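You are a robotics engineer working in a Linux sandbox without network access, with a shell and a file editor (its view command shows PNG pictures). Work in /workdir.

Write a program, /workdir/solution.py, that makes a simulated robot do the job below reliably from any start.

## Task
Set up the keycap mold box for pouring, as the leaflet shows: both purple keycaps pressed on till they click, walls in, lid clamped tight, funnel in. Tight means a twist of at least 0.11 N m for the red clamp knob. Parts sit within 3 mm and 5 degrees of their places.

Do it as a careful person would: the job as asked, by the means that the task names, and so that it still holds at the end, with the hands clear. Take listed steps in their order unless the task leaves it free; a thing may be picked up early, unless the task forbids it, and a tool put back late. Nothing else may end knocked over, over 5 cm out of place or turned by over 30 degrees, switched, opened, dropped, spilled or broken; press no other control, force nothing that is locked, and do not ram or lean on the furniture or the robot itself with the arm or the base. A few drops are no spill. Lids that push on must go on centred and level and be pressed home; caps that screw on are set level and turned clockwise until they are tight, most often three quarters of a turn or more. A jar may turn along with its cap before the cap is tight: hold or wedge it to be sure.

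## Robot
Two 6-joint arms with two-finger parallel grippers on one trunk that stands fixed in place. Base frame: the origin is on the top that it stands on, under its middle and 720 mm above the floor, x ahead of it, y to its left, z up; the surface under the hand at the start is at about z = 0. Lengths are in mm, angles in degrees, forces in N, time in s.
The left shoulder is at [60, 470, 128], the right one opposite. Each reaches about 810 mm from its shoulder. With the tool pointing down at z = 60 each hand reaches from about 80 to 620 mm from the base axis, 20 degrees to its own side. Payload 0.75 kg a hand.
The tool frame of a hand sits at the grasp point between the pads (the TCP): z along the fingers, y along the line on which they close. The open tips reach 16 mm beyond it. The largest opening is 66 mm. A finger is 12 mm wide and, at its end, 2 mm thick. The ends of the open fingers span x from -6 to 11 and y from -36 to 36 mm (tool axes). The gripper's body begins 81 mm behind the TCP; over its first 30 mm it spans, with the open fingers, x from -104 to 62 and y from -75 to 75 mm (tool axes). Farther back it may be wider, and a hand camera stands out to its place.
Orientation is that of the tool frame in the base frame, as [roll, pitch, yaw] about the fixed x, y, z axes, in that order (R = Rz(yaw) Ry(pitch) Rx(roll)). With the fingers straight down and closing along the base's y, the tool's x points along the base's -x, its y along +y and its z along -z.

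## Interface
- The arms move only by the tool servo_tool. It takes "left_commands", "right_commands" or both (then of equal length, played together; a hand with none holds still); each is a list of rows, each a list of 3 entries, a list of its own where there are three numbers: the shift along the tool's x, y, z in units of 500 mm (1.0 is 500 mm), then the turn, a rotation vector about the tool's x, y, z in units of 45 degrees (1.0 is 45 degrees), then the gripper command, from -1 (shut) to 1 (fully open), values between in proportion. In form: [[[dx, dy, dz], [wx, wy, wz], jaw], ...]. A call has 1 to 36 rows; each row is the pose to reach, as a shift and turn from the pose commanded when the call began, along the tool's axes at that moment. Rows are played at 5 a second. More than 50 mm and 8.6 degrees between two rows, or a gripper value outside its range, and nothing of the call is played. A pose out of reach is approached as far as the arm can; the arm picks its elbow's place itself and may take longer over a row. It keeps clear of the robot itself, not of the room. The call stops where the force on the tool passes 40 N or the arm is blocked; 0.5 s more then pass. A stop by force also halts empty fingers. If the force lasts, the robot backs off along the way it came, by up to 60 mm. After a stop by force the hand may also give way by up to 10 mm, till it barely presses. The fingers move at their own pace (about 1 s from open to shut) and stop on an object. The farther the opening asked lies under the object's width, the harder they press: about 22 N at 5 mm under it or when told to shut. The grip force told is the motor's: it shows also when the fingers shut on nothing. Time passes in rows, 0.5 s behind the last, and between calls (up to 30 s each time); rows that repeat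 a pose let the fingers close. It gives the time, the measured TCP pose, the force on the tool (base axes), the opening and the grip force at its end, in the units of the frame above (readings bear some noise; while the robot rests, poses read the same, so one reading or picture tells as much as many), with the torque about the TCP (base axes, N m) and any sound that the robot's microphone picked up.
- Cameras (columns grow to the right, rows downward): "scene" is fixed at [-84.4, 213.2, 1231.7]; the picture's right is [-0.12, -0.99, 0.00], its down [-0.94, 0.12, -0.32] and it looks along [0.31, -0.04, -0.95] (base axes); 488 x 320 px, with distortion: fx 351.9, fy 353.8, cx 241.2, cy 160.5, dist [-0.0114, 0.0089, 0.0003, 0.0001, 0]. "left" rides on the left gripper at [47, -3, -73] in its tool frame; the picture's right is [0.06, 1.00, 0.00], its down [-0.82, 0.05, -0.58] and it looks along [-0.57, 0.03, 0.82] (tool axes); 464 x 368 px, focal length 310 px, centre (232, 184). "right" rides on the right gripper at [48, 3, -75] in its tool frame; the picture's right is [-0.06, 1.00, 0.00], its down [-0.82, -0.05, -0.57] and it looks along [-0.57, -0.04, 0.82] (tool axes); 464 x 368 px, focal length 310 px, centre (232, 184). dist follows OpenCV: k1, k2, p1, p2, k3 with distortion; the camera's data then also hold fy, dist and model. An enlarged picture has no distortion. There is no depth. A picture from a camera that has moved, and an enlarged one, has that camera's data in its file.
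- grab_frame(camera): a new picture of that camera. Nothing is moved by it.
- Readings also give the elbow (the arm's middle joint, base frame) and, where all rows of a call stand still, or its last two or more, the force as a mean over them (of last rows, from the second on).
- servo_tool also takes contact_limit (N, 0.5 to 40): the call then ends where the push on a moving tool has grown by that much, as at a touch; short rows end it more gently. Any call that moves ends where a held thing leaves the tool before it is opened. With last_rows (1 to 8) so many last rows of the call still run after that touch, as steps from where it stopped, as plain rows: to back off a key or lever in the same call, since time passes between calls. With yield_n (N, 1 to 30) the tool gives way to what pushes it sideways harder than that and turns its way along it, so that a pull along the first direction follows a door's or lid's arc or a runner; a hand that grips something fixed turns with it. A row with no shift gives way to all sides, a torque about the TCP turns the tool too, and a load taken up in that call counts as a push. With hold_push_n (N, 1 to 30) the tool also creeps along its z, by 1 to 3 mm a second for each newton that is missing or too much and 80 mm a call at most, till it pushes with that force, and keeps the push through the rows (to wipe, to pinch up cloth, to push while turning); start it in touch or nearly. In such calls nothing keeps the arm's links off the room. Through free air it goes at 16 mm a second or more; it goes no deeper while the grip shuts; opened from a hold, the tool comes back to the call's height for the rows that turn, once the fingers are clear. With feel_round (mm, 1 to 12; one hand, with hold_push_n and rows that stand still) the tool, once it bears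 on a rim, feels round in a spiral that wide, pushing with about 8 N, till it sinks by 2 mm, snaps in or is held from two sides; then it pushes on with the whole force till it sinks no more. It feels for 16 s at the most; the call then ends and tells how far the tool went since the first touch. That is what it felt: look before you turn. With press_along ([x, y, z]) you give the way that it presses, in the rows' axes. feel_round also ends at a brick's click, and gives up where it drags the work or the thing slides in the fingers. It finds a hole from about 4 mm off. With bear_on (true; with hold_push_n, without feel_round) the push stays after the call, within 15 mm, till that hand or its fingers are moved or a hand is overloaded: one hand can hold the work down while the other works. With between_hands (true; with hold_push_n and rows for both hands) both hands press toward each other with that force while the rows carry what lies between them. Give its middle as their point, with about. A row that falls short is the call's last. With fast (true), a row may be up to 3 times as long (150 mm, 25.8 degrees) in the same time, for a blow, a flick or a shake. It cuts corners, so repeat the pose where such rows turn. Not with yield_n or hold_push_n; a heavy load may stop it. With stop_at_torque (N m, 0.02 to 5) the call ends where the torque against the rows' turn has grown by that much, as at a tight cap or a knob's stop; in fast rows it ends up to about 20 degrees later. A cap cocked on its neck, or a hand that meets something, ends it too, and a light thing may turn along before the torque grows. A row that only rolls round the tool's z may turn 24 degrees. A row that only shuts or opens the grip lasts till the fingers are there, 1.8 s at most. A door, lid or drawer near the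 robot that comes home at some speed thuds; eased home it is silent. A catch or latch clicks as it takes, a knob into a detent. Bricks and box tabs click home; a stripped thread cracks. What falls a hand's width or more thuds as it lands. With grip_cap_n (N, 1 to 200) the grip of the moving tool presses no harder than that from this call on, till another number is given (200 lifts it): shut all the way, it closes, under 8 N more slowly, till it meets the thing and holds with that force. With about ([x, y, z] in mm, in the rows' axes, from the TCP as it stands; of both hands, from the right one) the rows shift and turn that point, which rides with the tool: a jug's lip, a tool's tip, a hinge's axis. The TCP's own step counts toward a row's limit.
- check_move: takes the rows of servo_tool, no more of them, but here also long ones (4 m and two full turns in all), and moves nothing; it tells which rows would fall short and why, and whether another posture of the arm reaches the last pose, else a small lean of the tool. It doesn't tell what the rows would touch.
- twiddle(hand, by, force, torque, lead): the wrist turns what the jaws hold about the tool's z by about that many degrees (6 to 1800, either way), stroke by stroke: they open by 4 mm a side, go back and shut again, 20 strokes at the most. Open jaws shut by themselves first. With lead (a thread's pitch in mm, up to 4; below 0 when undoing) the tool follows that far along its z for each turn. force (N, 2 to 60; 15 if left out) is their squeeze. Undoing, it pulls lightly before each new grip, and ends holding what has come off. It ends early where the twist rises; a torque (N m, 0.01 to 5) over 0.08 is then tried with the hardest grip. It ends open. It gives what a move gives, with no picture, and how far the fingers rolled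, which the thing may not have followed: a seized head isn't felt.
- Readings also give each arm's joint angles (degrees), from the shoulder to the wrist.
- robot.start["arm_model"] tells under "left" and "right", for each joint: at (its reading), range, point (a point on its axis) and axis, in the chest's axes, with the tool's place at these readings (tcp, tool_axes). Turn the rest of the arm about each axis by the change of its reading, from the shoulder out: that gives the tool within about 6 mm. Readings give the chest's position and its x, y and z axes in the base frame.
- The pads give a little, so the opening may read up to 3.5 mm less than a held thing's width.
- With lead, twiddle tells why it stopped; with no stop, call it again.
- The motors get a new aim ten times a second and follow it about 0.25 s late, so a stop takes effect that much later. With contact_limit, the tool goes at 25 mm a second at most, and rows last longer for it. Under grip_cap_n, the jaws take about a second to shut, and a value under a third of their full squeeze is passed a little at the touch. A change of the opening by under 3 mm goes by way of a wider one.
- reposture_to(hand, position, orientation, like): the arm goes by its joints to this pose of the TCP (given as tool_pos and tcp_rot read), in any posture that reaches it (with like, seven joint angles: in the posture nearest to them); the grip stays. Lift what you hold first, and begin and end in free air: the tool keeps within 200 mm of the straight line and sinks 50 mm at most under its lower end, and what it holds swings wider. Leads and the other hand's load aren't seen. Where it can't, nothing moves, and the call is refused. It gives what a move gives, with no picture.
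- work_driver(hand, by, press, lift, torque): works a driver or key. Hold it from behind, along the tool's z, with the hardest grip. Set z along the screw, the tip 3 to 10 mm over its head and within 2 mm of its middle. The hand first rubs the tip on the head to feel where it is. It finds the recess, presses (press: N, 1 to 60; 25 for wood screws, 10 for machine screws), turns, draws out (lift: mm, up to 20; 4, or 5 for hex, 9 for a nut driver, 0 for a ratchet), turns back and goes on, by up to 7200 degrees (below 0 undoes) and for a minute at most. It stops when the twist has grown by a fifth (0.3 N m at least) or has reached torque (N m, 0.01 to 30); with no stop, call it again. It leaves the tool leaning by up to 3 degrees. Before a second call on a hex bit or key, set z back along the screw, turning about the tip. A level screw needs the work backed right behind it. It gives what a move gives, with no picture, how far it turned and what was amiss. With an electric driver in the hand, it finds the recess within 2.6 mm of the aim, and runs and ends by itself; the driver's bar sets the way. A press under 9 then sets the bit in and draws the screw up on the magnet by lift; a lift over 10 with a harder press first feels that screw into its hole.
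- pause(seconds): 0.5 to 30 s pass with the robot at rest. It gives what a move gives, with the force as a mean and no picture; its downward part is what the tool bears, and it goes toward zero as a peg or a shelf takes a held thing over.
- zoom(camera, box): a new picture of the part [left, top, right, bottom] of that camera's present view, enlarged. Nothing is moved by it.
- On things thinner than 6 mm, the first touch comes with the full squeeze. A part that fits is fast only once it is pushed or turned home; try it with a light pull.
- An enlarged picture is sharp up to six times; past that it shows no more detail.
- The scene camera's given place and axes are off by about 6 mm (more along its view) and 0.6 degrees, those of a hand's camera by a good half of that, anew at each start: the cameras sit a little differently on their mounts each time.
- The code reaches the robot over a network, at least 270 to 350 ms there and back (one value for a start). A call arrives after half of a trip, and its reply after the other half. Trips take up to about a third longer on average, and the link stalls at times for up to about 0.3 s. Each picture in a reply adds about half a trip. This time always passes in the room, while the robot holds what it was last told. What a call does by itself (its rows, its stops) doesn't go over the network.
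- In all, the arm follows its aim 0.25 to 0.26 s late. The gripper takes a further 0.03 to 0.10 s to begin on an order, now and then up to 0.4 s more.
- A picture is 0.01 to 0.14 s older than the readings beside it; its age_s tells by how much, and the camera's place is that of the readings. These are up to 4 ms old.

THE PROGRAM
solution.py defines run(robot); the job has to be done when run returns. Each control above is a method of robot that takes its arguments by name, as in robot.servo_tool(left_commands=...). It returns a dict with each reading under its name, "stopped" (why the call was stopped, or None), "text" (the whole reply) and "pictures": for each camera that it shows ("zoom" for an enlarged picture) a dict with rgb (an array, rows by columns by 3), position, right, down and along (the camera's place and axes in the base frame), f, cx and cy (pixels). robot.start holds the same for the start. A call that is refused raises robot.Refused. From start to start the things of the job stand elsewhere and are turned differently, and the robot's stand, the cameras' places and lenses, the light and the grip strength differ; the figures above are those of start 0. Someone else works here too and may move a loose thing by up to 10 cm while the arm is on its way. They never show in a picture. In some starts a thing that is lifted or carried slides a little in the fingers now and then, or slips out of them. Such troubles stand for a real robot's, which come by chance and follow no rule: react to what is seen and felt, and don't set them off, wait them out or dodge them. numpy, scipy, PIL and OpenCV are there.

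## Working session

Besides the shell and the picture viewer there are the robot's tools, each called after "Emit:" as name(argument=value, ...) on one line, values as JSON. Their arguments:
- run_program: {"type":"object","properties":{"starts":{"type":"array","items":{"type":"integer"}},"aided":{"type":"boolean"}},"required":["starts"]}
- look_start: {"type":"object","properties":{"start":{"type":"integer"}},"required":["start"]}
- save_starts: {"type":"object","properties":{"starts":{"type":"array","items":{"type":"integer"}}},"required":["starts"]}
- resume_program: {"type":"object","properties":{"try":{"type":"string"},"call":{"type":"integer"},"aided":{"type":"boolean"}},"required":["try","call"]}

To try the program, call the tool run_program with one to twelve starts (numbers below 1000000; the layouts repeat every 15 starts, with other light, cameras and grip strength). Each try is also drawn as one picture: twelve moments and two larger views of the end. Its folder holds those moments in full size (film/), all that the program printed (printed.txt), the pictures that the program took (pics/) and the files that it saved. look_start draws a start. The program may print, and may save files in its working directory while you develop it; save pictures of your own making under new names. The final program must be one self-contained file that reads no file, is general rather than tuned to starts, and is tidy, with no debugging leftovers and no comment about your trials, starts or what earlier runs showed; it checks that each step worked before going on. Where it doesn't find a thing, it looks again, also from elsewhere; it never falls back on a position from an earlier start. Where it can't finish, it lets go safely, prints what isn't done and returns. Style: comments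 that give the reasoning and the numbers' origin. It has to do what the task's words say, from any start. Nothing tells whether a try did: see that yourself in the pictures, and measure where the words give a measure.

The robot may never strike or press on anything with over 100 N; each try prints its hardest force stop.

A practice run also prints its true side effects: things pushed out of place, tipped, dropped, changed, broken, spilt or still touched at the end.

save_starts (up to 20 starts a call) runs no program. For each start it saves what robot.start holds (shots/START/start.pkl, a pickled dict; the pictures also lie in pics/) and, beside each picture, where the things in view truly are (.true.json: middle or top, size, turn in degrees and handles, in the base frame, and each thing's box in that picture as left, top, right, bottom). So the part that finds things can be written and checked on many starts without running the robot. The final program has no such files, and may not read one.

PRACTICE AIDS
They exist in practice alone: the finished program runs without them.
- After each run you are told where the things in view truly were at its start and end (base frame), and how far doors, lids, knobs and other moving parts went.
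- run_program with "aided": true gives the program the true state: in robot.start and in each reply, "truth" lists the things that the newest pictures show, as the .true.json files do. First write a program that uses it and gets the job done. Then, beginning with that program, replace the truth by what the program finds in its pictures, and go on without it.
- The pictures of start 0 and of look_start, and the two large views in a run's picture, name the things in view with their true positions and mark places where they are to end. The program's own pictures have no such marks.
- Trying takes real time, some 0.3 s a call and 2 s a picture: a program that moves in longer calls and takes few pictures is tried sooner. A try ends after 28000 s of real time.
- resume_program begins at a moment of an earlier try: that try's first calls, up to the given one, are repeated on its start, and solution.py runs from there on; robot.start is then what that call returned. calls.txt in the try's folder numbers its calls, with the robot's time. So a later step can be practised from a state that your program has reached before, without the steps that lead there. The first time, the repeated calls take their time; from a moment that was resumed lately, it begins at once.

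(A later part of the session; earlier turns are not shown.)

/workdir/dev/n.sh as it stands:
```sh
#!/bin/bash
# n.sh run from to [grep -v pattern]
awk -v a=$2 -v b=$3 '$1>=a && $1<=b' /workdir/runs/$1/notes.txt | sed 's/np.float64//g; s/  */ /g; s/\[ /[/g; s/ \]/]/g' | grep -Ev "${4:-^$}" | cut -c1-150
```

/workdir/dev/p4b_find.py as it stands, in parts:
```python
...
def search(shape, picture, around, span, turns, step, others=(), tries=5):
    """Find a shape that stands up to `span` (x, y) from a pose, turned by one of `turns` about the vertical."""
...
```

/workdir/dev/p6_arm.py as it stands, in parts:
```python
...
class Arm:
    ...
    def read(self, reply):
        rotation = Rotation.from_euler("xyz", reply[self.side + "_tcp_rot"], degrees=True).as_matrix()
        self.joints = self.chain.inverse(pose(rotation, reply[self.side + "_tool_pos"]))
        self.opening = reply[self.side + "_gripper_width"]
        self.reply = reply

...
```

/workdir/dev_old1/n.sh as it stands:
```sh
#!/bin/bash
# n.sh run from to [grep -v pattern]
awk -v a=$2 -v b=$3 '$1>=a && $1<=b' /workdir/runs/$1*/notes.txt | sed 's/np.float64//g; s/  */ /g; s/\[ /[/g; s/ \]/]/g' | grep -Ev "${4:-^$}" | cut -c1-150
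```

```bash
cd /workdir; python3 - <<'E'
import pickle, numpy as np
np.set_printoptions(precision=2, suppress=True, linewidth=200)
log=pickle.load(open('runs/024_start100/log.pkl','rb'))
for e in log:
    if 505<=e['n']<=530:
        r=e['r']
        print(e['n'], e['call'], r.get('right_tool_pos'), r.get('right_wrist_force'), r.get('right_torque'), r.get('right_gripper_width'), r.get('right_joint angles'), r.get('stopped'))
E
dev/n.sh 024_start100 560 1100 "short|in hand|gripped|^[0-9]+ v[0-9]" | grep -v "stroke" | cut -c1-150 | head -100
```

```text
505 servo_tool [80.5, 1.6, 137.3] [0.3, 7.7, -0.4] [-0.03, -0.06, 0.0] 42.5 [87.4, 23.5, 0.0, 74.6, 0.3, 81.6, 85.4] None
506 servo_tool [82.8, -1.8, 114.2] [-0.2, -1.3, 1.3] [-0.03, -0.01, 0.01] 42.5 [87.4, 23.6, 0.0, 78.9, -0.4, 77.1, 84.5] None
507 servo_tool [86.7, -0.9, 100.3] [0.2, 0.8, 3.1] [-0.15, 0.08, -0.03] 42.5 [86.9, 24.9, 0.0, 79.5, -0.4, 75.9, 84.5] None
508 servo_tool [88.2, -2.0, 93.2] [1.0, 0.0, 2.1] [-0.08, 0.08, 0.02] 42.5 [86.9, 25.2, 0.0, 80.5, -0.9, 74.7, 85.1] None
509 servo_tool [88.2, -2.6, 87.6] [0.3, 0.7, 4.2] [-0.21, 0.08, -0.02] 42.5 [86.9, 25.5, 0.0, 81.1, -0.9, 73.9, 85.1] None
510 servo_tool [87.4, -2.5, 84.7] [0.1, 1.3, 3.9] [-0.22, -0.02, 0.01] 42.5 [86.9, 25.6, 0.0, 81.6, -0.6, 73.3, 84.7] None
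511 servo_tool [86.6, -3.4, 84.9] [0.4, -2.6, -1.8] [0.0, -0.04, -0.01] 42.5 [86.9, 25.7, 0.0, 81.3, -0.5, 73.9, 84.5] None
512 servo_tool [86.4, -3.1, 85.2] [-0.3, -2.7, 0.0] [0.09, -0.01, -0.01] 24.2 [86.9, 25.7, 0.0, 81.3, -0.4, 73.9, 84.4] None
513 servo_tool [88.0, -2.8, 87.1] [-4.0, -8.1, -0.1] [0.28, 0.01, -0.01] 24.2 [86.5, 25.7, 0.0, 80.9, 0.1, 74.3, 82.9] None
514 servo_tool [100.3, -3.4, 87.4] [0.4, -5.0, -1.7] [0.06, 0.04, -0.04] 43.2 [85.1, 25.7, 0.0, 80.9, -0.1, 74.3, 82.8] None
515 servo_tool [109.4, -2.9, 103.0] [-0.9, 2.1, -5.4] [0.23, -0.08, 0.03] 43.2 [84.1, 25.1, 0.0, 78.8, -0.3, 76.9, 82.7] None
516 servo_tool [98.7, -2.2, 140.2] [0.9, 1.8, -4.5] [0.25, -0.08, -0.01] 43.2 [85.4, 23.2, 0.0, 74.5, -0.3, 82.5, 82.7] None
517 servo_tool [97.8, -1.0, 136.7] [0.2, 0.9, 2.7] [-0.22, 0.07, 0.02] 66.1 [85.8, 23.6, 0.0, 74.6, -0.9, 82.1, 89.7] None
518 grab_frame None None None None None None
519 servo_tool [97.7, -1.4, 134.6] [-0.1, -4.2, 0.3] [0.1, 0.08, -0.01] 42.9 [85.8, 23.6, 0.0, 74.9, -0.9, 81.9, 50.6] None
520 servo_tool [81.8, -1.5, 114.2] [0.3, 1.1, 3.0] [-0.2, -0.06, -0.02] 42.9 [87.4, 23.7, 0.0, 78.7, -0.2, 77.4, 49.2] None
521 servo_tool [87.0, -1.5, 100.5] [-0.5, 1.0, 2.7] [-0.23, 0.07, -0.06] 42.9 [87.0, 24.9, 0.0, 79.5, -0.6, 76.1, 49.6] None
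522 servo_tool [86.9, -2.5, 92.7] [-0.3, 1.2, 2.5] [-0.19, 0.07, 0.0] 42.9 [87.0, 25.2, 0.0, 80.7, -0.6, 74.7, 49.6] None
523 servo_tool [88.4, -2.3, 87.0] [0.6, 0.2, 2.6] [-0.21, 0.08, -0.03] 42.9 [87.0, 25.7, 0.0, 80.9, -1.1, 74.2, 50.2] None
524 servo_tool [88.5, -1.6, 83.5] [-0.1, 1.0, 3.3] [-0.24, -0.03, 0.01] 42.9 [86.9, 26.0, 0.0, 81.1, -0.8, 73.7, 50.0] None
525 servo_tool [88.2, -1.5, 83.3] [0.0, 0.1, -1.9] [0.18, -0.03, 0.01] 42.9 [86.9, 26.0, 0.0, 81.1, -0.7, 73.6, 50.0] None
526 servo_tool [88.3, -1.6, 83.5] [0.7, 2.1, -0.1] [0.02, 0.02, -0.01] 24.9 [86.8, 26.0, 0.0, 81.1, -0.7, 73.6, 50.0] None
527 servo_tool [88.3, -1.5, 83.4] [0.3, 4.0, 3.6] [-0.28, -0.05, 0.01] 24.9 [86.8, 26.0, 0.0, 81.1, -0.7, 73.5, 50.0] None
528 servo_tool [88.0, -0.8, 83.2] [1.4, 8.2, 5.0] [-0.29, -0.02, 0.07] 24.9 [86.9, 25.9, 0.0, 81.3, -0.7, 73.1, 124.5] None
529 servo_tool [88.2, -0.9, 83.3] [0.4, 2.8, -0.4] [0.34, 0.04, 0.06] 24.9 [86.8, 25.9, 0.0, 81.3, -0.7, 73.1, 124.6] None
530 servo_tool [88.0, -1.0, 83.5] [1.4, 5.5, -0.5] [0.1, -0.09, 0.05] 42.7 [86.8, 25.9, 0.0, 81.4, -0.6, 73.2, 124.6] None
561 TRUE rel [-69.11 0.38 61.] yaw 3.0 tilt 3 base [156.0, -2.0, 38.0] -3.0 3 est rel [-70.37 0.36 67.37]
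566 located 0.94 1085 [-3.96 0.05 -0.31 0.12 0.19 -0.74] free 0.94 
566 in place 0.91 246 [0.24 -0.25 5.76 0.29 -0.38 -0.]
566 knob 1 right -115 -60 5.76 [(1849.5788607254317), (447.4537834101362)]
566 drawing the mold -115 -60 [88.04 0.45 0.]
580 located 0.93 1063 [-11.84 -0.02 0.09 -0.01 -0.06 -0.16] free 0.93 
580 in place 0.9 242 [0.25 -0.28 6.05 0.36 -0.23 -0.]
580 knob 1 right -120 -55 6.05 [(1849.5788607254317), (447.4537834101362)]
589 TRUE rel [-69.11 -0.82 61.] yaw -60.0 tilt 3 base [155.0, -2.0, 38.0] -4.0 3 est rel [-68.8 0.16 65.82]
599 TRUE rel [-69.11 0.38 61.] yaw -125.0 tilt 3 base [155.0, -2.0, 38.0] -3.0 3 est rel [-68.38 -0.24 65.05]
603 TRUE rel [-69.17 -1.03 62.] yaw 172.0 tilt 3 base [154.0, -2.0, 37.0] -5.0 3 est rel [-68.61 0.81 66.36]
613 TRUE rel [-70.11 -0.89 62.] yaw 107.0 tilt 3 base [154.0, -2.0, 37.0] -4.0 3 est rel [-69.37 -0.89 63.04]
617 TRUE rel [-69.18 0.17 61.] yaw 45.0 tilt 3 base [153.0, -2.0, 37.0] -4.0 3 est rel [-69.57 -0.37 63.85]
621 TRUE rel [-69.17 -1.03 61.] yaw -19.0 tilt 3 base [152.0, -2.0, 37.0] -5.0 3 est rel [-69.55 -0.46 65.07]
626 located 0.93 1085 [-3.76 -0.58 -0.02 -0.01 0.2 -0.94] free 0.92 
626 in place 0.96 246 [0.26 -0.33 4.75 0.3 -0.37 -0.]
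626 knob 1 right -110 -65 4.75 [(1849.5788607254317), (833.6480516863649)]
626 drawing the mold -110 -65 [84.78 1.31 0.]
640 located 0.92 1027 [-12.59 -0.24 0.07 -0.15 0.03 0.08] free 0.93 
640 in place 0.93 241 [0.34 -0.51 5.13 0.39 -0.5 -0.]
640 knob 1 right -120 -55 5.13 [(1849.5788607254317), (833.6480516863649)]
649 TRUE rel [-69.26 -0.04 61.] yaw -84.0 tilt 3 base [151.0, -2.0, 37.0] -5.0 3 est rel [-69.34 0.84 64.55]
659 TRUE rel [-69.17 -1.03 61.] yaw -149.0 tilt 3 base [151.0, -2.0, 37.0] -5.0 3 est rel [-67.84 0.32 64.55]
663 TRUE rel [-70.35 -0.36 61.] yaw 147.0 tilt 3 base [151.0, -2.0, 37.0] -6.0 3 est rel [-68.46 1.21 65.44]
673 TRUE rel [-69.18 0.17 61.] yaw 82.0 tilt 3 base [150.0, -3.0, 37.0] -4.0 3 est rel [-71.38 0.01 62.37]
683 TRUE rel [-69.26 -0.04 60.] yaw 18.0 tilt 3 base [149.0, -3.0, 37.0] -5.0 3 est rel [-69.13 -1.03 62.07]
687 TRUE rel [-69.26 -0.04 60.] yaw -46.0 tilt 3 base [149.0, -3.0, 37.0] -5.0 3 est rel [-69.04 -0.37 63.08]
692 located 0.94 1086 [-3.13 -0.44 -0.24 0.04 0.07 -0.59] free 0.93 
692 in place 0.96 247 [-0.03 -0.5 4.27 0.37 -0.25 -0.]
692 knob 1 right -110 -70 4.27 [(1849.5788607254317), (1220.125249313723)]
692 drawing the mold -110 -70 [81.31 1.59 0.]
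706 located 0.93 1049 [-12.06 0.14 0.06 0. 0.04 -0.08] free 0.92 
706 in place 0.92 242 [0.28 -0.49 4.06 0.24 -0.23 -0.]
706 knob 1 right -115 -60 4.06 [(1849.5788607254317), (1220.125249313723)]
706 drawing the mold -115 -60 [81.31 2.07 0.]
720 located 0.93 1046 [-12.29 -0.27 -0.34 -0.03 -0.02 -0.61] free 0.93 
720 in place 0.93 241 [0.34 -0.51 4.17 0.42 -0.47 -0.]
720 knob 1 right -115 -60 4.17 [(1849.5788607254317), (1220.125249313723)]
720 drawing the mold -115 -60 [81.08 2.91 0.]
734 located 0.93 1040 [-12.08 -0.1 0.14 0.01 0.06 -0.59] free 0.93 
734 in place 0.92 241 [0.33 -0.6 4.13 0.43 -0.61 -0.]
734 knob 1 right -115 -60 4.13 [(1849.5788607254317), (1220.125249313723)]
734 drawing the mold -115 -60 [81.15 3.96 0.]
755 TRUE rel [-69.05 0.01 60.] yaw -90.0 tilt 3 base [145.0, 0.0, 37.0] -10.0 3 est rel [-71.82 0.38 64.86]
765 TRUE rel [-69.22 -1.42 60.] yaw -135.0 tilt 3 base [139.0, -1.0, 37.0] -12.0 3 est rel [-75.66 -0.37 62.3]
768 TROUBLE the fingers didn't close on the knob as they should
773 located 0.94 815 [-24.98 -5.36 -0.19 -0.26 0.02 -0.15] free 0.93 
773 in place 0.95 218 [0.54 -0.55 3.7 0.11 -0.51 -0.]
773 knob 1 right -115 -55 3.7 [(1849.5788607254317), (1328.931340443023)]
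784 mold sought 0.91 [2.24 -1.82 -7.21 -1.1 -0.81 0.22]
786 located 0.97 680 [-0.2 0.43 -0.8 0.98 0.85 -0.3] free 0.98 
786 TROUBLE the knob wasn't where it had been
786 TROUBLE there is no room for a hand at the knob
```

```bash
cd /workdir; dev/n.sh 024_start121 600 800 "short|in hand|^[0-9]+ v[0-9]" | cut -c1-170 | head -100
```

```text
601 stroke 319.35 True 0.07 23.6 -0.6
601 TRUE rel [68.47 0.35 66.] yaw -117.0 tilt 0 base [244.0, 148.0, 40.0] 83.0 0 est rel [69.21 -0.18 65.74]
611 gripped 23.6 [-0.82 -0.61 -0.96 -0.05 -0.05 -0.22]
613 stroke 319.49 True 0.1 23.6 0.1
613 TRUE rel [67.35 1.22 65.] yaw -76.0 tilt 0 base [244.0, 149.0, 40.0] 83.0 0 est rel [69.05 -0.19 64.03]
618 located 0.93 1084 [0. 1.34 -0.26 -0.09 0.03 1.01] free 0.92 
618 in place 0.93 246 [1.18 1.01 3.58 -0.65 0.79 -0.]
618 knob 0 left -160 160 3.58 [(958.4131679883471), 0]
627 gripped 23.8 [-0.86 -0.95 -0.87 0.28 -0.13 0.26]
629 stroke 319.84 True 0.01 23.8 -0.6
629 TRUE rel [68.46 -0.85 64.] yaw -37.0 tilt 0 base [243.0, 149.0, 40.0] 84.0 0 est rel [68.91 -0.08 63.73]
633 gripped 24.0 [-1.24 -0.05 0.92 0.38 -0.08 -0.84]
635 stroke 319.6 True -0.03 23.9 -0.1
635 TRUE rel [67.48 0.22 63.] yaw 5.0 tilt 0 base [244.0, 150.0, 40.0] 83.0 0 est rel [69.62 -0.43 64.03]
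645 gripped 24.3 [-0.49 0.47 -0.6 0.09 0.14 -0.05]
647 stroke 252.16 True -0.04 24.4 -1.1
647 TRUE rel [67.48 0.22 62.] yaw -247.0 tilt 0 base [245.0, 150.0, 40.0] 83.0 0 est rel [72.83 -1.66 61.28]
652 located 0.87 1067 [0.33 1.54 0.87 -0.06 0.03 -0.44] free 0.86 
652 in place 0.98 248 [0.37 0.76 6.89 -0.52 0.3 -0.]
652 knob 1 left -160 160 6.89 [(1850.0101682810232), 0]
660 gripped 24.8 [-0.8 0.37 -0.95 0.07 0.29 -0.24]
663 stroke 319.64 True 0.0 24.8 -0.4
663 TRUE rel [-67.48 -0.22 66.] yaw -179.0 tilt 0 base [244.0, 150.0, 40.0] 83.0 0 est rel [-67.31 0.75 65.3]
668 gripped 24.4 [-0.98 0.77 0.14 0.07 0.19 -0.14]
670 stroke 319.61 True -0.03 24.3 0.2
670 TRUE rel [-68.59 0.65 66.] yaw -136.0 tilt 0 base [245.0, 150.0, 40.0] 83.0 0 est rel [-67.17 0.59 66.01]
680 gripped 24.4 [-0.87 1.38 -0.45 0.29 0.01 0.05]
682 stroke 320.14 True 0.02 24.0 -0.3
682 TRUE rel [-68.47 -0.35 65.] yaw -94.0 tilt 0 base [244.0, 150.0, 40.0] 83.0 0 est rel [-66.74 1.63 64.11]
688 located 0.89 1081 [-0.22 -0.27 -0.16 -0.21 -0.14 -0.11] free 0.89 
688 in place 0.98 247 [0.08 0.59 4.09 -0.43 0.2 -0.]
688 knob 1 left -160 160 4.09 [(1850.0101682810232), (959.386519689279)]
696 gripped 24.0 [-0.52 -1.06 -0.56 -0.09 0. -0.26]
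698 stroke 319.32 True 0.0 23.6 -0.9
698 TRUE rel [-68.59 0.65 64.] yaw -51.0 tilt 0 base [244.0, 151.0, 40.0] 83.0 0 est rel [-67.33 -0.3 62.77]
702 gripped 23.9 [-0.3 -0.86 0.64 -0.07 -0.19 -0.56]
704 stroke 319.71 True 0.0 23.8 -0.7
704 TRUE rel [-67.6 -0.41 63.] yaw -8.0 tilt 0 base [244.0, 151.0, 40.0] 82.0 0 est rel [-66.99 -0.43 63.47]
708 gripped 24.2 [-0.49 -1.15 1.12 -0.17 -0.2 -0.66]
710 stroke 251.17 True -0.04 24.2 -1.3
710 TRUE rel [-67.48 -0.22 62.] yaw -259.0 tilt 0 base [244.0, 149.0, 40.0] 83.0 0 est rel [-65.47 -2.05 63.11]
715 located 0.93 1080 [0.55 -0.81 -0.66 0.11 0.13 -0.3] free 0.93 
715 in place 0.93 246 [0.98 1.01 1.52 -0.63 0.84 -0.]
715 knob 0 left -160 160 1.52 [(1850.0101682810232), (1849.593715221327)]
724 gripped 24.8 [-0.83 -0.26 -0.49 -0.4 0.45 -0.28]
727 STOP stopped in row 15 (left hand): the torque grew by the amount asked; the commanded pose is now the measured one
727 stroke 316.92 False -0.06 24.7 0.7
727 TRUE rel [67.88 0. 61.] yaw -166.0 tilt 0 base [203.0, 164.0, 40.0] 45.0 0 est rel [64.01 1.31 60.16]
732 located 0.87 766 [-42.26 15.56 0.11 0.04 0.18 -37.69] free 0.85 
732 in place 0.91 247 [0.81 1.05 0.42 -0.85 0.67 -0.]
732 knob 0 left -160 160 0.42 [(2166.9300115637884), (1849.593715221327)]
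739 gripped 24.9 [-1. 1.15 -1.05 0.48 0.21 0.14]
741 fine 0.11 -1.24 7.1
742 fine 0.37 -2.63 2.5
743 fine 0.4 -2.64 1.9
743 TRUE rel [67.9 -0.23 61.] yaw -168.0 tilt 0 base [204.0, 164.0, 40.0] 44.0 0 est rel [69.06 -0.31 59.24]
749 located 0.95 488 [1.3 0.3 0.13 -0.42 -0.59 -0.9] free 0.95 
749 in place 1.0 162 [0.46 0.69 3.54 -0.63 0.42 0.]
751 located 0.91 1529 [0.71 -1. -0.61 0.05 -0.11 0.46] free 0.91 
751 in place 0.94 290 [0.05 0.48 -0.52 -0.36 -0.02 0.]
753 located 0.9 1076 [-0.74 0.31 1.17 -0.28 0.49 -0.42] free 0.89 
753 in place 0.92 248 [-0.1 0.28 1.92 0.05 -0.23 0.]
753 knob 1 left -160 160 1.92 [(2169.3719826762863), (1849.593715221327)]
761 gripped 24.5 [-0.39 0.21 -0.05 0.19 0.29 0.08]
764 stroke 319.73 True 0.05 24.5 3.2
764 TRUE rel [-68.59 -0.49 61.] yaw -216.0 tilt 0 base [205.0, 164.0, 40.0] 44.0 0 est rel [-67.9 -0.31 60.55]
769 gripped 24.3 [-0.18 0.5 0.56 0.07 -0.01 0.28]
771 STOP stopped in row 9 (left hand): the torque grew by the amount asked; the commanded pose is now the measured one
771 stroke 74.69 False -0.1 24.3 -0.1
771 TRUE rel [-67.87 -1.18 61.] yaw 72.0 tilt 0 base [204.0, 164.0, 40.0] 44.0 0 est rel [-67.28 -0.35 61.06]
776 located 0.9 1081 [0.34 -0.57 -0.08 0.09 -0.16 0.22] free 0.88 
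776 in place 0.97 247 [-0.07 0.51 1.39 -0.28 -0.25 0.]
776 knob 1 left -160 160 1.39 [(2169.3719826762863), (2244.0176279122707)]
783 gripped 23.7 [0.52 1.57 0.56 0.13 -0.07 0.31]
785 fine 0.16 -1.17 6.8
786 fine 0.17 -1.4 8.9
787 fine 0.17 -1.42 10.9
788 fine 0.22 -1.47 11.5
789 fine 0.2 -1.46 5.6
790 fine 0.21 -1.56 1.5
791 fine 0.21 -1.74 2.2
792 fine 0.24 -1.72 2.6
792 TRUE rel [-67.18 -0.47 61.] yaw 58.0 tilt 0 base [204.0, 163.0, 40.0] 44.0 0 est rel [-66.77 0.06 61.25]
798 located 0.95 699 [0.81 0.54 -0.75 0.18 -0.56 -0.04] free 0.96 
798 in place 1.0 162 [0.16 0.56 3.95 -0.51 0.15 -0.]
800 located 0.86 479 [0.11 -0.49 0.47 0.11 0.32 0.28] free 0.88 
800 in place 0.93 289 [0.01 0.74 -0.76 -0.54 0.15 -0.]
```

```bash
cd /workdir; python3 - <<'E'
import pickle, glob, re, numpy as np
for d in sorted(glob.glob('runs/02[124]_start*')):
    try: lines=open(d+'/notes.txt').read().splitlines()
    except Exception as e: print(d,e); continue
    log={e['n']:e for e in pickle.load(open(d+'/log.pkl','rb'))}
    prev=None; out=[]; last=None
    for i,l in enumerate(lines):
        m=re.search(r'base \[([-\d.]+), ([-\d.]+), ([-\d.]+)\] ([-\d.]+) (\d+)',l)
        if 'gripped' in l: g=int(l.split()[0])
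        if 'stroke' in l or ' fine ' in l: last=l
        if m:
            yaw=float(m.group(4))
            if last and prev is not None and ('False' in last or 'fine' in last):
                e=log[g+1]; side='left' if 'left_commands' in e['kw'] else 'right'
                p0=log[g]['r'][side+'_wrist_force'][2]; p1=e['r'][side+'_wrist_force'][2]
                dz=e['r'][side+'_tool_pos'][2]-log[g]['r'][side+'_tool_pos'][2]
                out.append(f"{'S' if 'stroke' in last else 'w'} {yaw-prev:+.0f} (p {p0:.0f}>{p1:.0f} dz {dz:.1f})")
            prev=yaw; last=None; t=m.group(5)
    print(d[5:], 'tilt',t, ' | '.join(out))
E
```

```text
021_start0 tilt 0 S -1 (p 1>2 dz 0.0) | w +0 (p 1>1 dz 0.0) | S +0 (p -0>1 dz -0.1) | w +0 (p -0>2 dz -0.4) | w +0 (p 1>-0 dz -0.1)
021_start1 tilt 0 S +0 (p -0>0 dz 0.0) | w +0 (p 0>0 dz 0.0) | S +0 (p 0>0 dz 0.0) | w +0 (p -0>0 dz 0.0) | w +0 (p -0>0 dz 0.0)
021_start5 tilt 6 S -1 (p -0>0 dz 0.0) | w +0 (p 0>-0 dz 0.0) | S +0 (p 0>0 dz 0.0) | w +0 (p 0>0 dz 0.0) | w +0 (p 0>1 dz 0.0)
021_start8 tilt 3 S +2 (p -0>1 dz 0.0) | w +1 (p -1>-0 dz 0.0) | S -5 (p -1>-0 dz 0.0) | w -1 (p 0>-0 dz 0.0) | w -1 (p 0>-0 dz 0.0)
022_start100 tilt 3 
022_start101 tilt 3 S -1 (p 0>1 dz 0.0) | w +0 (p 0>-0 dz 0.0) | S +0 (p 1>1 dz 0.0) | w -1 (p -0>0 dz 0.0) | w -1 (p 0>-1 dz 0.0)
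022_start102 tilt 1 S +0 (p 0>0 dz 0.0) | w +0 (p 0>-0 dz 0.0) | S +1 (p 0>1 dz 0.0) | w -2 (p 0>-0 dz 0.0) | w +0 (p 1>-1 dz 0.0)
022_start103 tilt 5 S +1 (p 1>0 dz 0.0) | w +0 (p 0>1 dz 0.0) | S -1 (p 1>3 dz 0.0) | w -1 (p 1>6 dz -0.1) | w +0 (p 0>1 dz 0.1)
022_start104 tilt 0 S -1 (p 0>0 dz 0.0) | w -1 (p -0>1 dz 0.0) | S -1 (p -0>-1 dz 0.0) | w +1 (p -0>-0 dz 0.0) | w -2 (p 0>0 dz 0.0)
022_start105 tilt 1 S -1 (p 0>-0 dz 0.0) | w +0 (p 0>-0 dz 0.0) | S +0 (p -0>2 dz 0.1) | w +0 (p 0>1 dz -0.1) | w -1 (p 0>1 dz 0.0)
022_start106 tilt 0 S +0 (p 1>-0 dz 0.0) | w +0 (p 0>-1 dz 0.0) | S -1 (p 0>-0 dz 0.0) | w +0 (p -0>1 dz 0.0) | w +0 (p -0>2 dz 0.0)
022_start107 tilt 0 S -1 (p -0>0 dz 0.0) | w +0 (p 0>-1 dz 0.0) | S +0 (p 0>-1 dz 0.0) | w +0 (p -1>1 dz 0.0) | w -1 (p 0>0 dz 0.0)
022_start108 tilt 2 S +0 (p -0>0 dz 0.0) | w +0 (p 0>4 dz 0.0) | S -1 (p 0>2 dz -0.1) | w +0 (p 0>7 dz -0.1) | w -3 (p -0>2 dz -1.0)
022_start109 tilt 0 S -1 (p -0>0 dz 0.0) | w -1 (p -1>-0 dz 0.0) | S +1 (p -0>-0 dz 0.0) | w +0 (p 0>-0 dz 0.0) | w -1 (p -1>-0 dz 0.0)
022_start110 tilt 5 S -1 (p 0>-0 dz 0.0) | w +0 (p -0>0 dz 0.0) | S -1 (p 0>-0 dz 0.0) | w +0 (p 0>-0 dz 0.0) | w -1 (p 0>-0 dz 0.0)
022_start111 tilt 6 S +0 (p -1>-1 dz 0.0) | w +0 (p 0>0 dz 0.0) | S +0 (p -0>-1 dz 0.0) | w +0 (p -0>-0 dz 0.0) | w -1 (p 1>0 dz 0.0)
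024_start100 tilt 3 
024_start101 tilt 3 S +0 (p 0>-0 dz 0.0) | w +0 (p -0>0 dz 0.0) | S +0 (p -0>1 dz 0.0) | w +0 (p 0>-0 dz 0.0) | w -2 (p -0>0 dz 0.0)
024_start106 tilt 0 S +0 (p 1>0 dz 0.0) | w -1 (p 1>-0 dz 0.0) | S +0 (p 1>-0 dz 0.0) | w +0 (p -0>-1 dz 0.0) | w -1 (p 0>0 dz 0.0)
024_start109 tilt 0 
024_start111 tilt 6 S +1 (p -1>-0 dz 0.0) | w +0 (p 1>-1 dz 0.0) | S -1 (p -0>-0 dz 0.0) | w +0 (p -0>1 dz 0.0) | w -2 (p 0>0 dz 0.0)
024_start112 tilt 1 S -1 (p 0>1 dz 0.0) | w +0 (p 0>0 dz 0.0) | S -2 (p -1>1 dz 0.0) | w +0 (p -0>-0 dz 0.0) | w +0 (p 0>1 dz 0.0)
024_start113 tilt 3 S +0 (p -0>-1 dz 0.0) | w +1 (p -1>-0 dz 0.0) | S -3 (p -0>0 dz 0.0) | w -3 (p 0>0 dz 0.0) | w +0 (p -0>-0 dz 0.0)
024_start114 tilt 0 S +1 (p -0>-0 dz 0.0) | w +0 (p -0>0 dz 0.0) | S +0 (p 0>0 dz 0.0) | w +0 (p 0>-0 dz 0.0) | w +0 (p -0>0 dz 0.0)
024_start115 tilt 3 
024_start121 tilt 0 S -38 (p 0>-0 dz 0.0) | w -1 (p 1>-0 dz 0.0) | S +0 (p 1>0 dz 0.0) | w +0 (p 0>-0 dz 0.0) | w +0 (p -0>-0 dz 0.0)
```

```bash
cd /workdir; python3 - <<'E'
import pickle, numpy as np
log=pickle.load(open('runs/024_start121/log.pkl','rb'))
for e in log:
    if 722<=e['n']<=745 or 760<=e['n']<=772:
        r=e['r']
        if e['call']!='servo_tool': print(e['n'], e['call']); continue
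        rows=e['kw']['left_commands']
        print(e['n'], len(rows), np.round(np.array(rows[-1][0])*500,1), np.round(np.array(rows[-1][1])*45,1), r.get('left_tool_pos'), r.get('left_wrist_force'), r.get('left_torque'), r.get('left_gripper_width'), r.get('left_joint angles'), r.get('stopped'))
E
grep -n -i "hold_push" dev/*.py | head
```

```text
dev/exp5.py:27:        A.go(A.p,hold=14,hold_push_n=8); pr('push'); print(A.r['text'][:200])
dev/exp5.py:31:        A.go(A.p,hold=14,hold_push_n=8,feel_round=2); pr('feel'); print(A.r['text'][-600:])
dev/exp6.py:32:        A.hold_still(14, hold_push_n=8); pr('push'); print(A.reply['text'][:150])
dev/exp6.py:35:        A.hold_still(14, hold_push_n=8, feel_round=2); pr('feel'); print(A.reply['text'][:300], '...', A.reply['text'][-300:], list(A.reply))Traceback (most recent call last):
  File "<stdin>", line 7, in <module>
KeyError: 'left_commands'
```

```bash
cd /workdir; python3 - <<'E'
import pickle, numpy as np
log=pickle.load(open('runs/024_start121/log.pkl','rb'))
print(log[724]['kw'].keys(), log[724]['n'])
for e in log:
    if 722<=e['n']<=745 or 760<=e['n']<=772:
        r=e['r']
        if e['call']!='servo_tool': print(e['n'], e['call']); continue
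        print(e['n'], e['kw'], r.get('left_tool_pos'), r.get('left_wrist_force'), r.get('left_torque'), r.get('left_gripper_width'), r.get('left_joint angles'), r.get('stopped'))
E
cat dev/rec.py
```

```text
dict_keys([]) 725
722 {} [253.8, 212.8, 85.4] [-0.5, -1.6, 4.8] [0.32, 0.17, -0.02] 42.9 [51.9, -0.5, 0.0, 119.0, 2.1, 61.1, 159.7] None
723 {} [255.2, 214.3, 85.2] [0.8, -0.7, -1.2] [-0.12, -0.23, 0.04] 42.9 [51.4, -0.5, 0.0, 119.1, 2.3, 61.1, 159.1] None
724 {} [252.7, 212.4, 85.2] [1.1, -4.3, 0.5] [0.06, 0.29, -0.01] 24.8 [51.9, -0.5, 0.0, 119.1, 2.4, 61.1, 159.2] None
725 {} [252.9, 212.4, 85.2] [-0.5, -1.4, 6.3] [0.31, 0.04, 0.03] 24.8 [51.9, -0.5, 0.0, 119.1, 2.4, 61.0, 159.2] None
726 {'stop_at_torque': 0.12} [252.4, 215.4, 84.7] [-4.4, 4.2, 6.6] [0.36, 0.0, 0.05] 24.7 [51.8, -0.5, 0.0, 119.2, 2.1, 61.7, -10.3] None
727 {'stop_at_torque': 0.12} [251.8, 209.1, 84.3] [-1.3, 0.4, 0.7] [0.35, -0.18, -0.06] 24.7 [52.3, -0.3, 0.0, 119.1, 2.6, 60.5, -157.6] stopped in row 15 (left hand): the torque grew by the amount asked; the commanded pose is now the measured one
728 {} [251.5, 208.8, 84.3] [-0.7, -0.6, 0.0] [0.08, -0.02, -0.07] 42.5 [52.3, -0.3, 0.0, 119.0, 2.7, 60.5, -157.6] None
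729 {} [250.6, 209.0, 97.0] [0.3, 0.0, -7.1] [-0.27, -0.13, 0.03] 42.5 [52.4, -1.4, 0.0, 117.7, 2.7, 63.2, -156.8] None
730 {} [250.7, 211.0, 136.5] [0.3, -0.8, -6.6] [-0.23, -0.15, 0.04] 42.5 [52.1, -4.6, 0.0, 113.3, 2.6, 70.8, -157.3] None
731 {} [253.6, 213.2, 137.3] [-3.1, 4.4, -2.4] [-0.26, -0.1, 0.07] 65.4 [52.1, -4.7, 0.0, 113.1, 1.4, 71.0, -50.1] None
732 grab_frame
733 {} [253.9, 210.6, 108.2] [0.9, -0.9, 3.6] [0.16, 0.26, 0.03] 42.7 [52.7, -2.0, 0.0, 115.9, 0.9, 66.0, -49.7] None
734 {} [252.2, 209.9, 97.1] [0.9, -1.3, 4.3] [0.26, 0.19, -0.01] 42.7 [53.0, -0.9, 0.0, 117.0, 0.9, 64.1, -49.7] None
735 {} [250.6, 207.8, 90.5] [0.3, -0.7, 4.1] [0.23, 0.12, -0.03] 42.7 [53.2, -0.1, 0.0, 117.5, 1.4, 62.9, -50.4] None
736 {} [251.2, 207.8, 86.4] [-0.5, 0.5, 2.6] [0.18, 0.2, 0.01] 42.7 [53.1, 0.6, 0.0, 117.5, 1.4, 62.7, -50.4] None
737 {} [251.4, 208.1, 83.6] [2.5, -2.6, 2.8] [0.19, 0.24, 0.01] 42.7 [53.1, 0.6, 0.0, 118.2, 1.2, 61.7, -49.9] None
738 {} [251.2, 209.3, 83.6] [1.0, -0.5, -4.2] [-0.14, -0.03, 0.02] 42.7 [53.1, 0.6, 0.0, 118.2, 1.1, 61.9, -49.8] None
739 {} [249.6, 209.1, 83.9] [0.5, -2.3, 0.2] [0.07, 0.01, 0.07] 24.9 [53.3, 0.5, 0.0, 118.2, 1.2, 62.1, -49.9] None
740 {} [251.4, 208.5, 83.3] [3.3, -4.2, 4.8] [0.35, 0.42, -0.12] 24.9 [53.3, 0.5, 0.0, 118.2, 1.0, 61.6, -50.5] None
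741 {} [251.4, 208.5, 83.3] [1.7, -3.9, 7.1] [0.38, 0.42, 0.11] 24.9 [53.3, 0.4, 0.0, 118.4, 1.0, 61.4, -50.4] None
742 {} [251.5, 208.5, 83.3] [-0.4, -1.5, 2.5] [0.23, 0.22, 0.37] 24.9 [53.3, 0.4, 0.0, 118.4, 1.0, 61.4, -50.9] None
743 {} [251.5, 208.5, 83.3] [0.1, -1.0, 1.9] [0.22, 0.21, 0.4] 24.9 [53.3, 0.4, 0.0, 118.4, 1.0, 61.3, -52.9] None
744 {} [251.5, 208.6, 83.4] [0.4, -0.3, -0.8] [-0.33, -0.33, 0.3] 24.9 [53.3, 0.4, 0.0, 118.4, 1.0, 61.4, -53.7] None
745 {} [251.2, 209.1, 83.6] [0.1, -0.3, -2.4] [-0.26, -0.16, 0.06] 43.0 [53.3, 0.4, 0.0, 118.3, 0.9, 61.7, -55.5] None
760 {} [154.3, 113.7, 87.3] [-1.1, -1.4, -2.6] [-0.28, -0.01, 0.06] 42.8 [74.3, 7.2, 0.0, 108.7, 1.8, 63.5, 159.9] None
761 {} [152.7, 113.7, 87.6] [-0.2, -1.0, 0.6] [0.0, 0.12, 0.0] 24.5 [74.5, 7.2, 0.0, 108.7, 1.9, 63.7, 159.9] None
762 {} [152.9, 113.5, 87.6] [0.0, -2.4, 2.6] [0.36, 0.2, 0.0] 24.5 [74.5, 7.2, 0.0, 108.7, 1.9, 63.6, 159.9] None
763 {'stop_at_torque': 0.12} [153.2, 113.6, 87.1] [-1.0, -0.9, 2.0] [0.35, -0.1, 0.01] 24.5 [74.5, 7.1, 0.0, 108.9, 1.8, 63.3, -9.7] None
764 {'stop_at_torque': 0.12} [153.4, 113.4, 86.6] [0.4, -7.6, 3.2] [0.4, 0.0, 0.04] 24.5 [74.4, 7.1, 0.0, 109.0, 1.8, 63.0, -159.8] None
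765 {} [153.2, 114.0, 86.7] [-1.3, 1.4, -0.8] [-0.49, -0.05, -0.06] 24.5 [74.4, 7.1, 0.0, 109.0, 1.9, 63.2, -160.2] None
766 {} [154.0, 114.2, 87.0] [-0.1, -2.5, -1.8] [-0.03, 0.06, 0.04] 42.9 [74.3, 7.1, 0.0, 109.0, 1.8, 63.3, -160.0] None
767 {} [154.5, 114.3, 87.2] [0.7, -3.3, -0.7] [-0.02, -0.06, -0.03] 42.9 [74.3, 7.1, 0.0, 109.0, 1.7, 63.3, 9.5] None
768 {} [154.5, 114.7, 87.4] [-1.4, 3.0, -1.9] [-0.11, -0.08, -0.04] 42.9 [74.3, 7.0, 0.0, 108.9, 1.7, 63.4, 159.7] None
769 {} [152.9, 114.0, 87.5] [0.5, -1.6, -0.1] [0.14, 0.14, -0.05] 24.3 [74.5, 7.0, 0.0, 108.9, 1.7, 63.4, 160.3] None
770 {} [152.9, 114.0, 87.5] [-1.5, 0.6, 2.0] [0.26, 0.18, -0.01] 24.3 [74.5, 7.0, 0.0, 108.9, 1.7, 63.4, 160.3] None
771 {'stop_at_torque': 0.12} [153.9, 113.8, 87.1] [0.2, 0.2, -0.1] [-0.16, 0.04, -0.1] 24.3 [74.3, 7.0, 0.0, 109.0, 2.0, 63.2, 85.5] stopped in row 9 (left hand): the torque grew by the amount asked; the commanded pose is now the measured one
772 {} [153.8, 113.7, 87.2] [0.6, 1.7, -0.4] [-0.06, 0.05, 0.02] 43.2 [74.3, 7.0, 0.0, 109.0, 2.0, 63.2, 86.9] None


import pickle, time, os
LOG = []
class Rec:
    """development recorder"""
    def __init__(s, robot): s._r = robot; s.start = robot.start; s.Refused = robot.Refused; s.truth = {}; s.note(robot.start); s.n = 0
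    def note(s, r):
        for a in (r.get('truth') or []): s.truth[(a['name'], a.get('id', tuple(np.round(a['centre'], -1))))] = a
    def __getattr__(s, name):
        f = getattr(s._r, name)
        def call(**kw):
            r = f(**kw); s.n += 1; s.last = r
            LOG.append(dict(n=s.n, call=name, kw={k: v for k, v in kw.items() if 'commands' not in k}, r={k: v for k, v in r.items() if k != 'pictures'}))
            return r
        return call
def keep(name, obj): pickle.dump(obj, open(name + '.pkl', 'wb'))
def pic_data(p): return dict(rgb=p.rgb, f=p.f, cx=p.centre[0] + .5, cy=p.centre[1] + .5, position=p.eye, right=p.camera[:3, 0], down=p.camera[:3, 1], along=p.camera[:3, 2])
np.set_printoptions(precision=2, suppress=True, linewidth=200)
def tool_at(x, y, z, yaw=0, lean=0): return shift(x, y, z) @ turn(EZ, yaw) @ turn(EY, 180 + lean)
def d6(A, B): return difference(A, B) * [1, 1, 1, 57.3, 57.3, 57.3]
NOTES = []
ROBOT = []
def note(*a):
    with open('notes.txt', 'a') as f: print(ROBOT[0].n if ROBOT else '', *[round(float(x), 2) if isinstance(x, float) else x for x in a], file=f)
SHOWN = []
def show(picture, items, text=''):
    k = len(SHOWN); SHOWN.append(1); im = cv2.resize(picture.rgb, None, fx=1.5, fy=1.5, interpolation=cv2.INTER_CUBIC)
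    for j, (shape, T) in enumerate(items):
        pl, px, ac, to, rim, _ = visible_edges(shape, T, picture, [it for i, it in enumerate(items) if i != j])
        for p in px[::2]: cv2.circle(im, tuple(np.round(((p + 0.5) * 1.5 - 0.5) * 16).astype(int)), 13, [(0, 255, 0), (255, 255, 0), (255, 0, 255), (0, 255, 255)][j % 4], -1, cv2.LINE_AA, 4)
    cv2.putText(im, f'{k} {text}', (4, im.shape[0] - 8), 0, .6, (255, 255, 255), 2)
    cv2.imwrite(f'v{k:03d}.jpg', im[:, :, ::-1]); note(f'v{k:03d}', text)
    keep(f'v{k:03d}', dict(pic=pic_data(picture), items=[T for s, T in items], tool=picture.blockers[0][1] if picture.arm else None, opening=2 * abs(picture.blockers[0][0].edges[0, 1]) if picture.arm else None, text=text))

NAMES = {'keycap': 'keycap', 'long wall': 'long mold', 'short wall': 'short mold', 'lid': 'mold lid', 'knob': 'knob', 'funnel': 'funnel'}
def truth(thing, arm, mold=None, held=None):
    tr = ROBOT[0].last.get('truth')
    if not tr: return
    mid = thing.middle if mold is None else apply(arm.pose, thing.middle if held is None else apply(held, thing.kind.middle))
    c = [a for a in tr if NAMES[thing.kind.name] in a['name']]
    if not c: return
    a = min(c, key=lambda a: norm(mid - a['centre'])); b = [b for b in tr if 'box base' in b['name']]
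    if mold is None or not b: return note('    TRUE', a['centre'], a['yaw'], a['tilt'], 'est-true', mid - a['centre'])
    b = b[0]; rel = apply(turn(EZ, -b['yaw']), np.array(a['centre']) - b['centre']) + [0, 0, 33]
    note('    TRUE rel', rel, 'yaw', a['yaw'] - b['yaw'], 'tilt', a['tilt'], 'base', b['centre'], b['yaw'], b['tilt'], 'est rel', apply(inv(mold.pose), mid))
DUMPS = []
def dump(J):
    DUMPS.append(1)
    if J.mold is None: return
    keep(f'state{len(DUMPS)}', dict(arms=[dict(offsets=a.offsets, mount=a.mount, joints=a.joints) for a in J.arms], leaflet=J.leaflet.pose, board=J.board.pose, mold=J.mold.pose,
        loose=[(t.kind.name, t.pose, t.score) for t in J.loose], fitted=[(k.name, p) for k, p in J.fitted]))
def run(robot):
    robot = Rec(robot); ROBOT.append(robot)
    try: work(robot)
    finally: keep('log', LOG)
```

```bash
cd /workdir; python3 - <<'E'
import pickle, glob, re, numpy as np
for d in sorted(glob.glob('runs/02[124]_start*')):
    try: lines=open(d+'/notes.txt').read().splitlines()
    except Exception as e: print(d,e); continue
    log={e['n']:e for e in pickle.load(open(d+'/log.pkl','rb'))}
    prev=None; out=[]; last=None
    for i,l in enumerate(lines):
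        m=re.search(r'base \[([-\d.]+), ([-\d.]+), ([-\d.]+)\] ([-\d.]+) (\d+)',l)
        k=re.search(r'knob \d (left|right)',l)
        if k: side=k.group(1)
        if 'gripped' in l: g=int(l.split()[0])
        if 'stroke' in l or ' fine ' in l: last=l
        if m:
            yaw=float(m.group(4))
            if last and prev is not None and ('False' in last or 'fine' in last):
                e=log[g+1]; n=int(l.split()[0])
                p1=e['r'][side+'_wrist_force'][2]
                dz=e['r'][side+'_tool_pos'][2]-log[g]['r'][side+'_tool_pos'][2]
                out.append(f"{'S' if 'stroke' in last else 'w'} {yaw-prev:+.0f} (p {p1:.0f} dz {dz:.1f})"+(f" t{log[n]['r'][side+'_torque'][2]:.2f}/{n-g-1}" if 'fine' in last else ''))
            prev=yaw; last=None; t=m.group(5)
    print(d[5:], 'tilt',t, ' | '.join(out))
E
```

```text
021_start0 tilt 0 S -1 (p 6 dz 0.0) | w +0 (p 4 dz 0.0) t0.32/13 | S +0 (p 1 dz -0.1) | w +0 (p 2 dz -0.4) t0.25/3 | w +0 (p 6 dz 0.0) t0.33/14
021_start1 tilt 0 S +0 (p 7 dz -0.1) | w +0 (p 9 dz -0.1) t0.25/2 | S +0 (p 3 dz 0.0) | w +0 (p 4 dz 0.0) t0.24/2 | w +0 (p 11 dz -0.1) t0.33/3
021_start5 tilt 6 S -1 (p 7 dz 0.0) | w +0 (p 17 dz -0.1) t0.24/3 | S +0 (p 4 dz -0.1) | w +0 (p 9 dz -0.2) t0.29/2 | w +0 (p 8 dz 0.0) t0.24/5
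021_start8 tilt 3 S +2 (p 6 dz -0.1) | w +1 (p 10 dz -0.1) t0.37/2 | S -5 (p 4 dz 0.1) | w -1 (p 4 dz 0.0) t0.38/2 | w -1 (p 10 dz -0.1) t0.41/2
022_start100 tilt 3 
022_start101 tilt 3 S -1 (p 8 dz 0.0) | w +0 (p 16 dz -0.2) t0.29/4 | S +0 (p 5 dz -0.2) | w -1 (p 5 dz -0.4) t0.23/11 | w -1 (p 15 dz -0.3) t0.34/4
022_start102 tilt 1 S +0 (p 2 dz 0.0) | w +0 (p 6 dz 0.0) t0.24/6 | S +1 (p 2 dz 0.0) | w -2 (p 3 dz 0.1) t0.22/2 | w +0 (p 2 dz 0.1) t0.30/5
022_start103 tilt 5 S +1 (p 3 dz 0.0) | w +0 (p 11 dz -0.3) t0.27/2 | S -1 (p 3 dz 0.0) | w -1 (p 6 dz -0.1) t0.22/6 | w +0 (p 12 dz -0.1) t0.36/2
022_start104 tilt 0 S -1 (p 3 dz 0.0) | w -1 (p 12 dz -0.1) t0.30/7 | S -1 (p 5 dz -0.1) | w +1 (p 6 dz -0.1) t0.25/3 | w -2 (p 10 dz -0.1) t0.27/6
022_start105 tilt 1 S -1 (p 6 dz -0.1) | w +0 (p 8 dz 0.0) t0.28/3 | S +0 (p 2 dz 0.1) | w +0 (p 1 dz -0.1) t0.35/2 | w -1 (p 8 dz -0.1) t0.41/3
022_start106 tilt 0 S +0 (p 7 dz -0.1) | w +0 (p 9 dz 0.0) t0.25/5 | S -1 (p 2 dz 0.0) | w +0 (p 5 dz 0.0) t0.33/2 | w +0 (p 8 dz -0.1) t0.36/2
022_start107 tilt 0 S -1 (p 7 dz -0.1) | w +0 (p 7 dz -0.1) t0.27/4 | S +0 (p 3 dz -0.1) | w +0 (p 1 dz 0.0) t0.23/4 | w -1 (p 10 dz -0.1) t0.35/5
022_start108 tilt 2 S +0 (p 0 dz 0.0) | w +0 (p 4 dz 0.0) t0.21/6 | S -1 (p 2 dz -0.1) | w +0 (p 7 dz -0.1) t0.35/3 | w -3 (p 2 dz -1.0) t0.25/3
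022_start109 tilt 0 S -1 (p 2 dz 0.0) | w -1 (p 5 dz -0.3) t0.27/3 | S +1 (p 3 dz 0.0) | w +0 (p 1 dz 0.0) t0.26/2 | w -1 (p 3 dz -0.1) t0.25/3
022_start110 tilt 5 S -1 (p 12 dz -0.3) | w +0 (p 14 dz -0.3) t0.27/7 | S -1 (p 3 dz 0.0) | w +0 (p 3 dz -0.3) t0.25/5 | w -1 (p 11 dz -0.1) t0.29/8
022_start111 tilt 6 S +0 (p 10 dz -0.2) | w +0 (p 17 dz -0.1) t0.36/2 | S +0 (p 3 dz 0.0) | w +0 (p 13 dz -0.3) t0.25/4 | w -1 (p 16 dz -0.2) t0.40/2
024_start100 tilt 3 
024_start101 tilt 3 S +0 (p 11 dz -0.1) | w +0 (p 15 dz -0.1) t0.27/2 | S +0 (p 5 dz -0.2) | w +0 (p 5 dz -0.4) t0.23/4 | w -2 (p 18 dz -0.1) t0.33/3
024_start106 tilt 0 S +0 (p 11 dz -0.1) | w -1 (p 13 dz -0.1) t0.37/2 | S +0 (p 5 dz -0.1) | w +0 (p 8 dz 0.0) t0.31/6 | w -1 (p 8 dz -0.1) t0.36/2
024_start109 tilt 0 
024_start111 tilt 6 S +1 (p 10 dz 0.0) | w +0 (p 16 dz 0.0) t0.26/4 | S -1 (p 5 dz -0.1) | w +0 (p 6 dz -0.1) t0.38/2 | w -2 (p 12 dz -0.2) t0.33/7
024_start112 tilt 1 S -1 (p 2 dz 0.0) | w +0 (p 5 dz -0.1) t0.23/3 | S -2 (p 4 dz 0.0) | w +0 (p 8 dz 0.0) t0.55/2 | w +0 (p 1 dz -0.1) t0.44/2
024_start113 tilt 3 S +0 (p 7 dz -0.1) | w +1 (p 11 dz -0.1) t0.40/13 | S -3 (p 3 dz -0.2) | w -3 (p 0 dz 0.0) t0.26/13 | w +0 (p 12 dz -0.2) t0.39/14
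024_start114 tilt 0 S +1 (p 2 dz 0.1) | w +0 (p 8 dz 0.0) t0.26/11 | S +0 (p 2 dz 0.0) | w +0 (p 2 dz 0.0) t0.23/4 | w +0 (p 8 dz -0.1) t0.21/4
024_start115 tilt 3 
024_start121 tilt 0 S -38 (p 6 dz 0.0) | w -1 (p 5 dz -0.6) t0.40/3 | S +0 (p 2 dz 0.0) | w +0 (p 7 dz -0.1) t0.24/8 | w +0 (p 11 dz -0.1) t0.44/2
```

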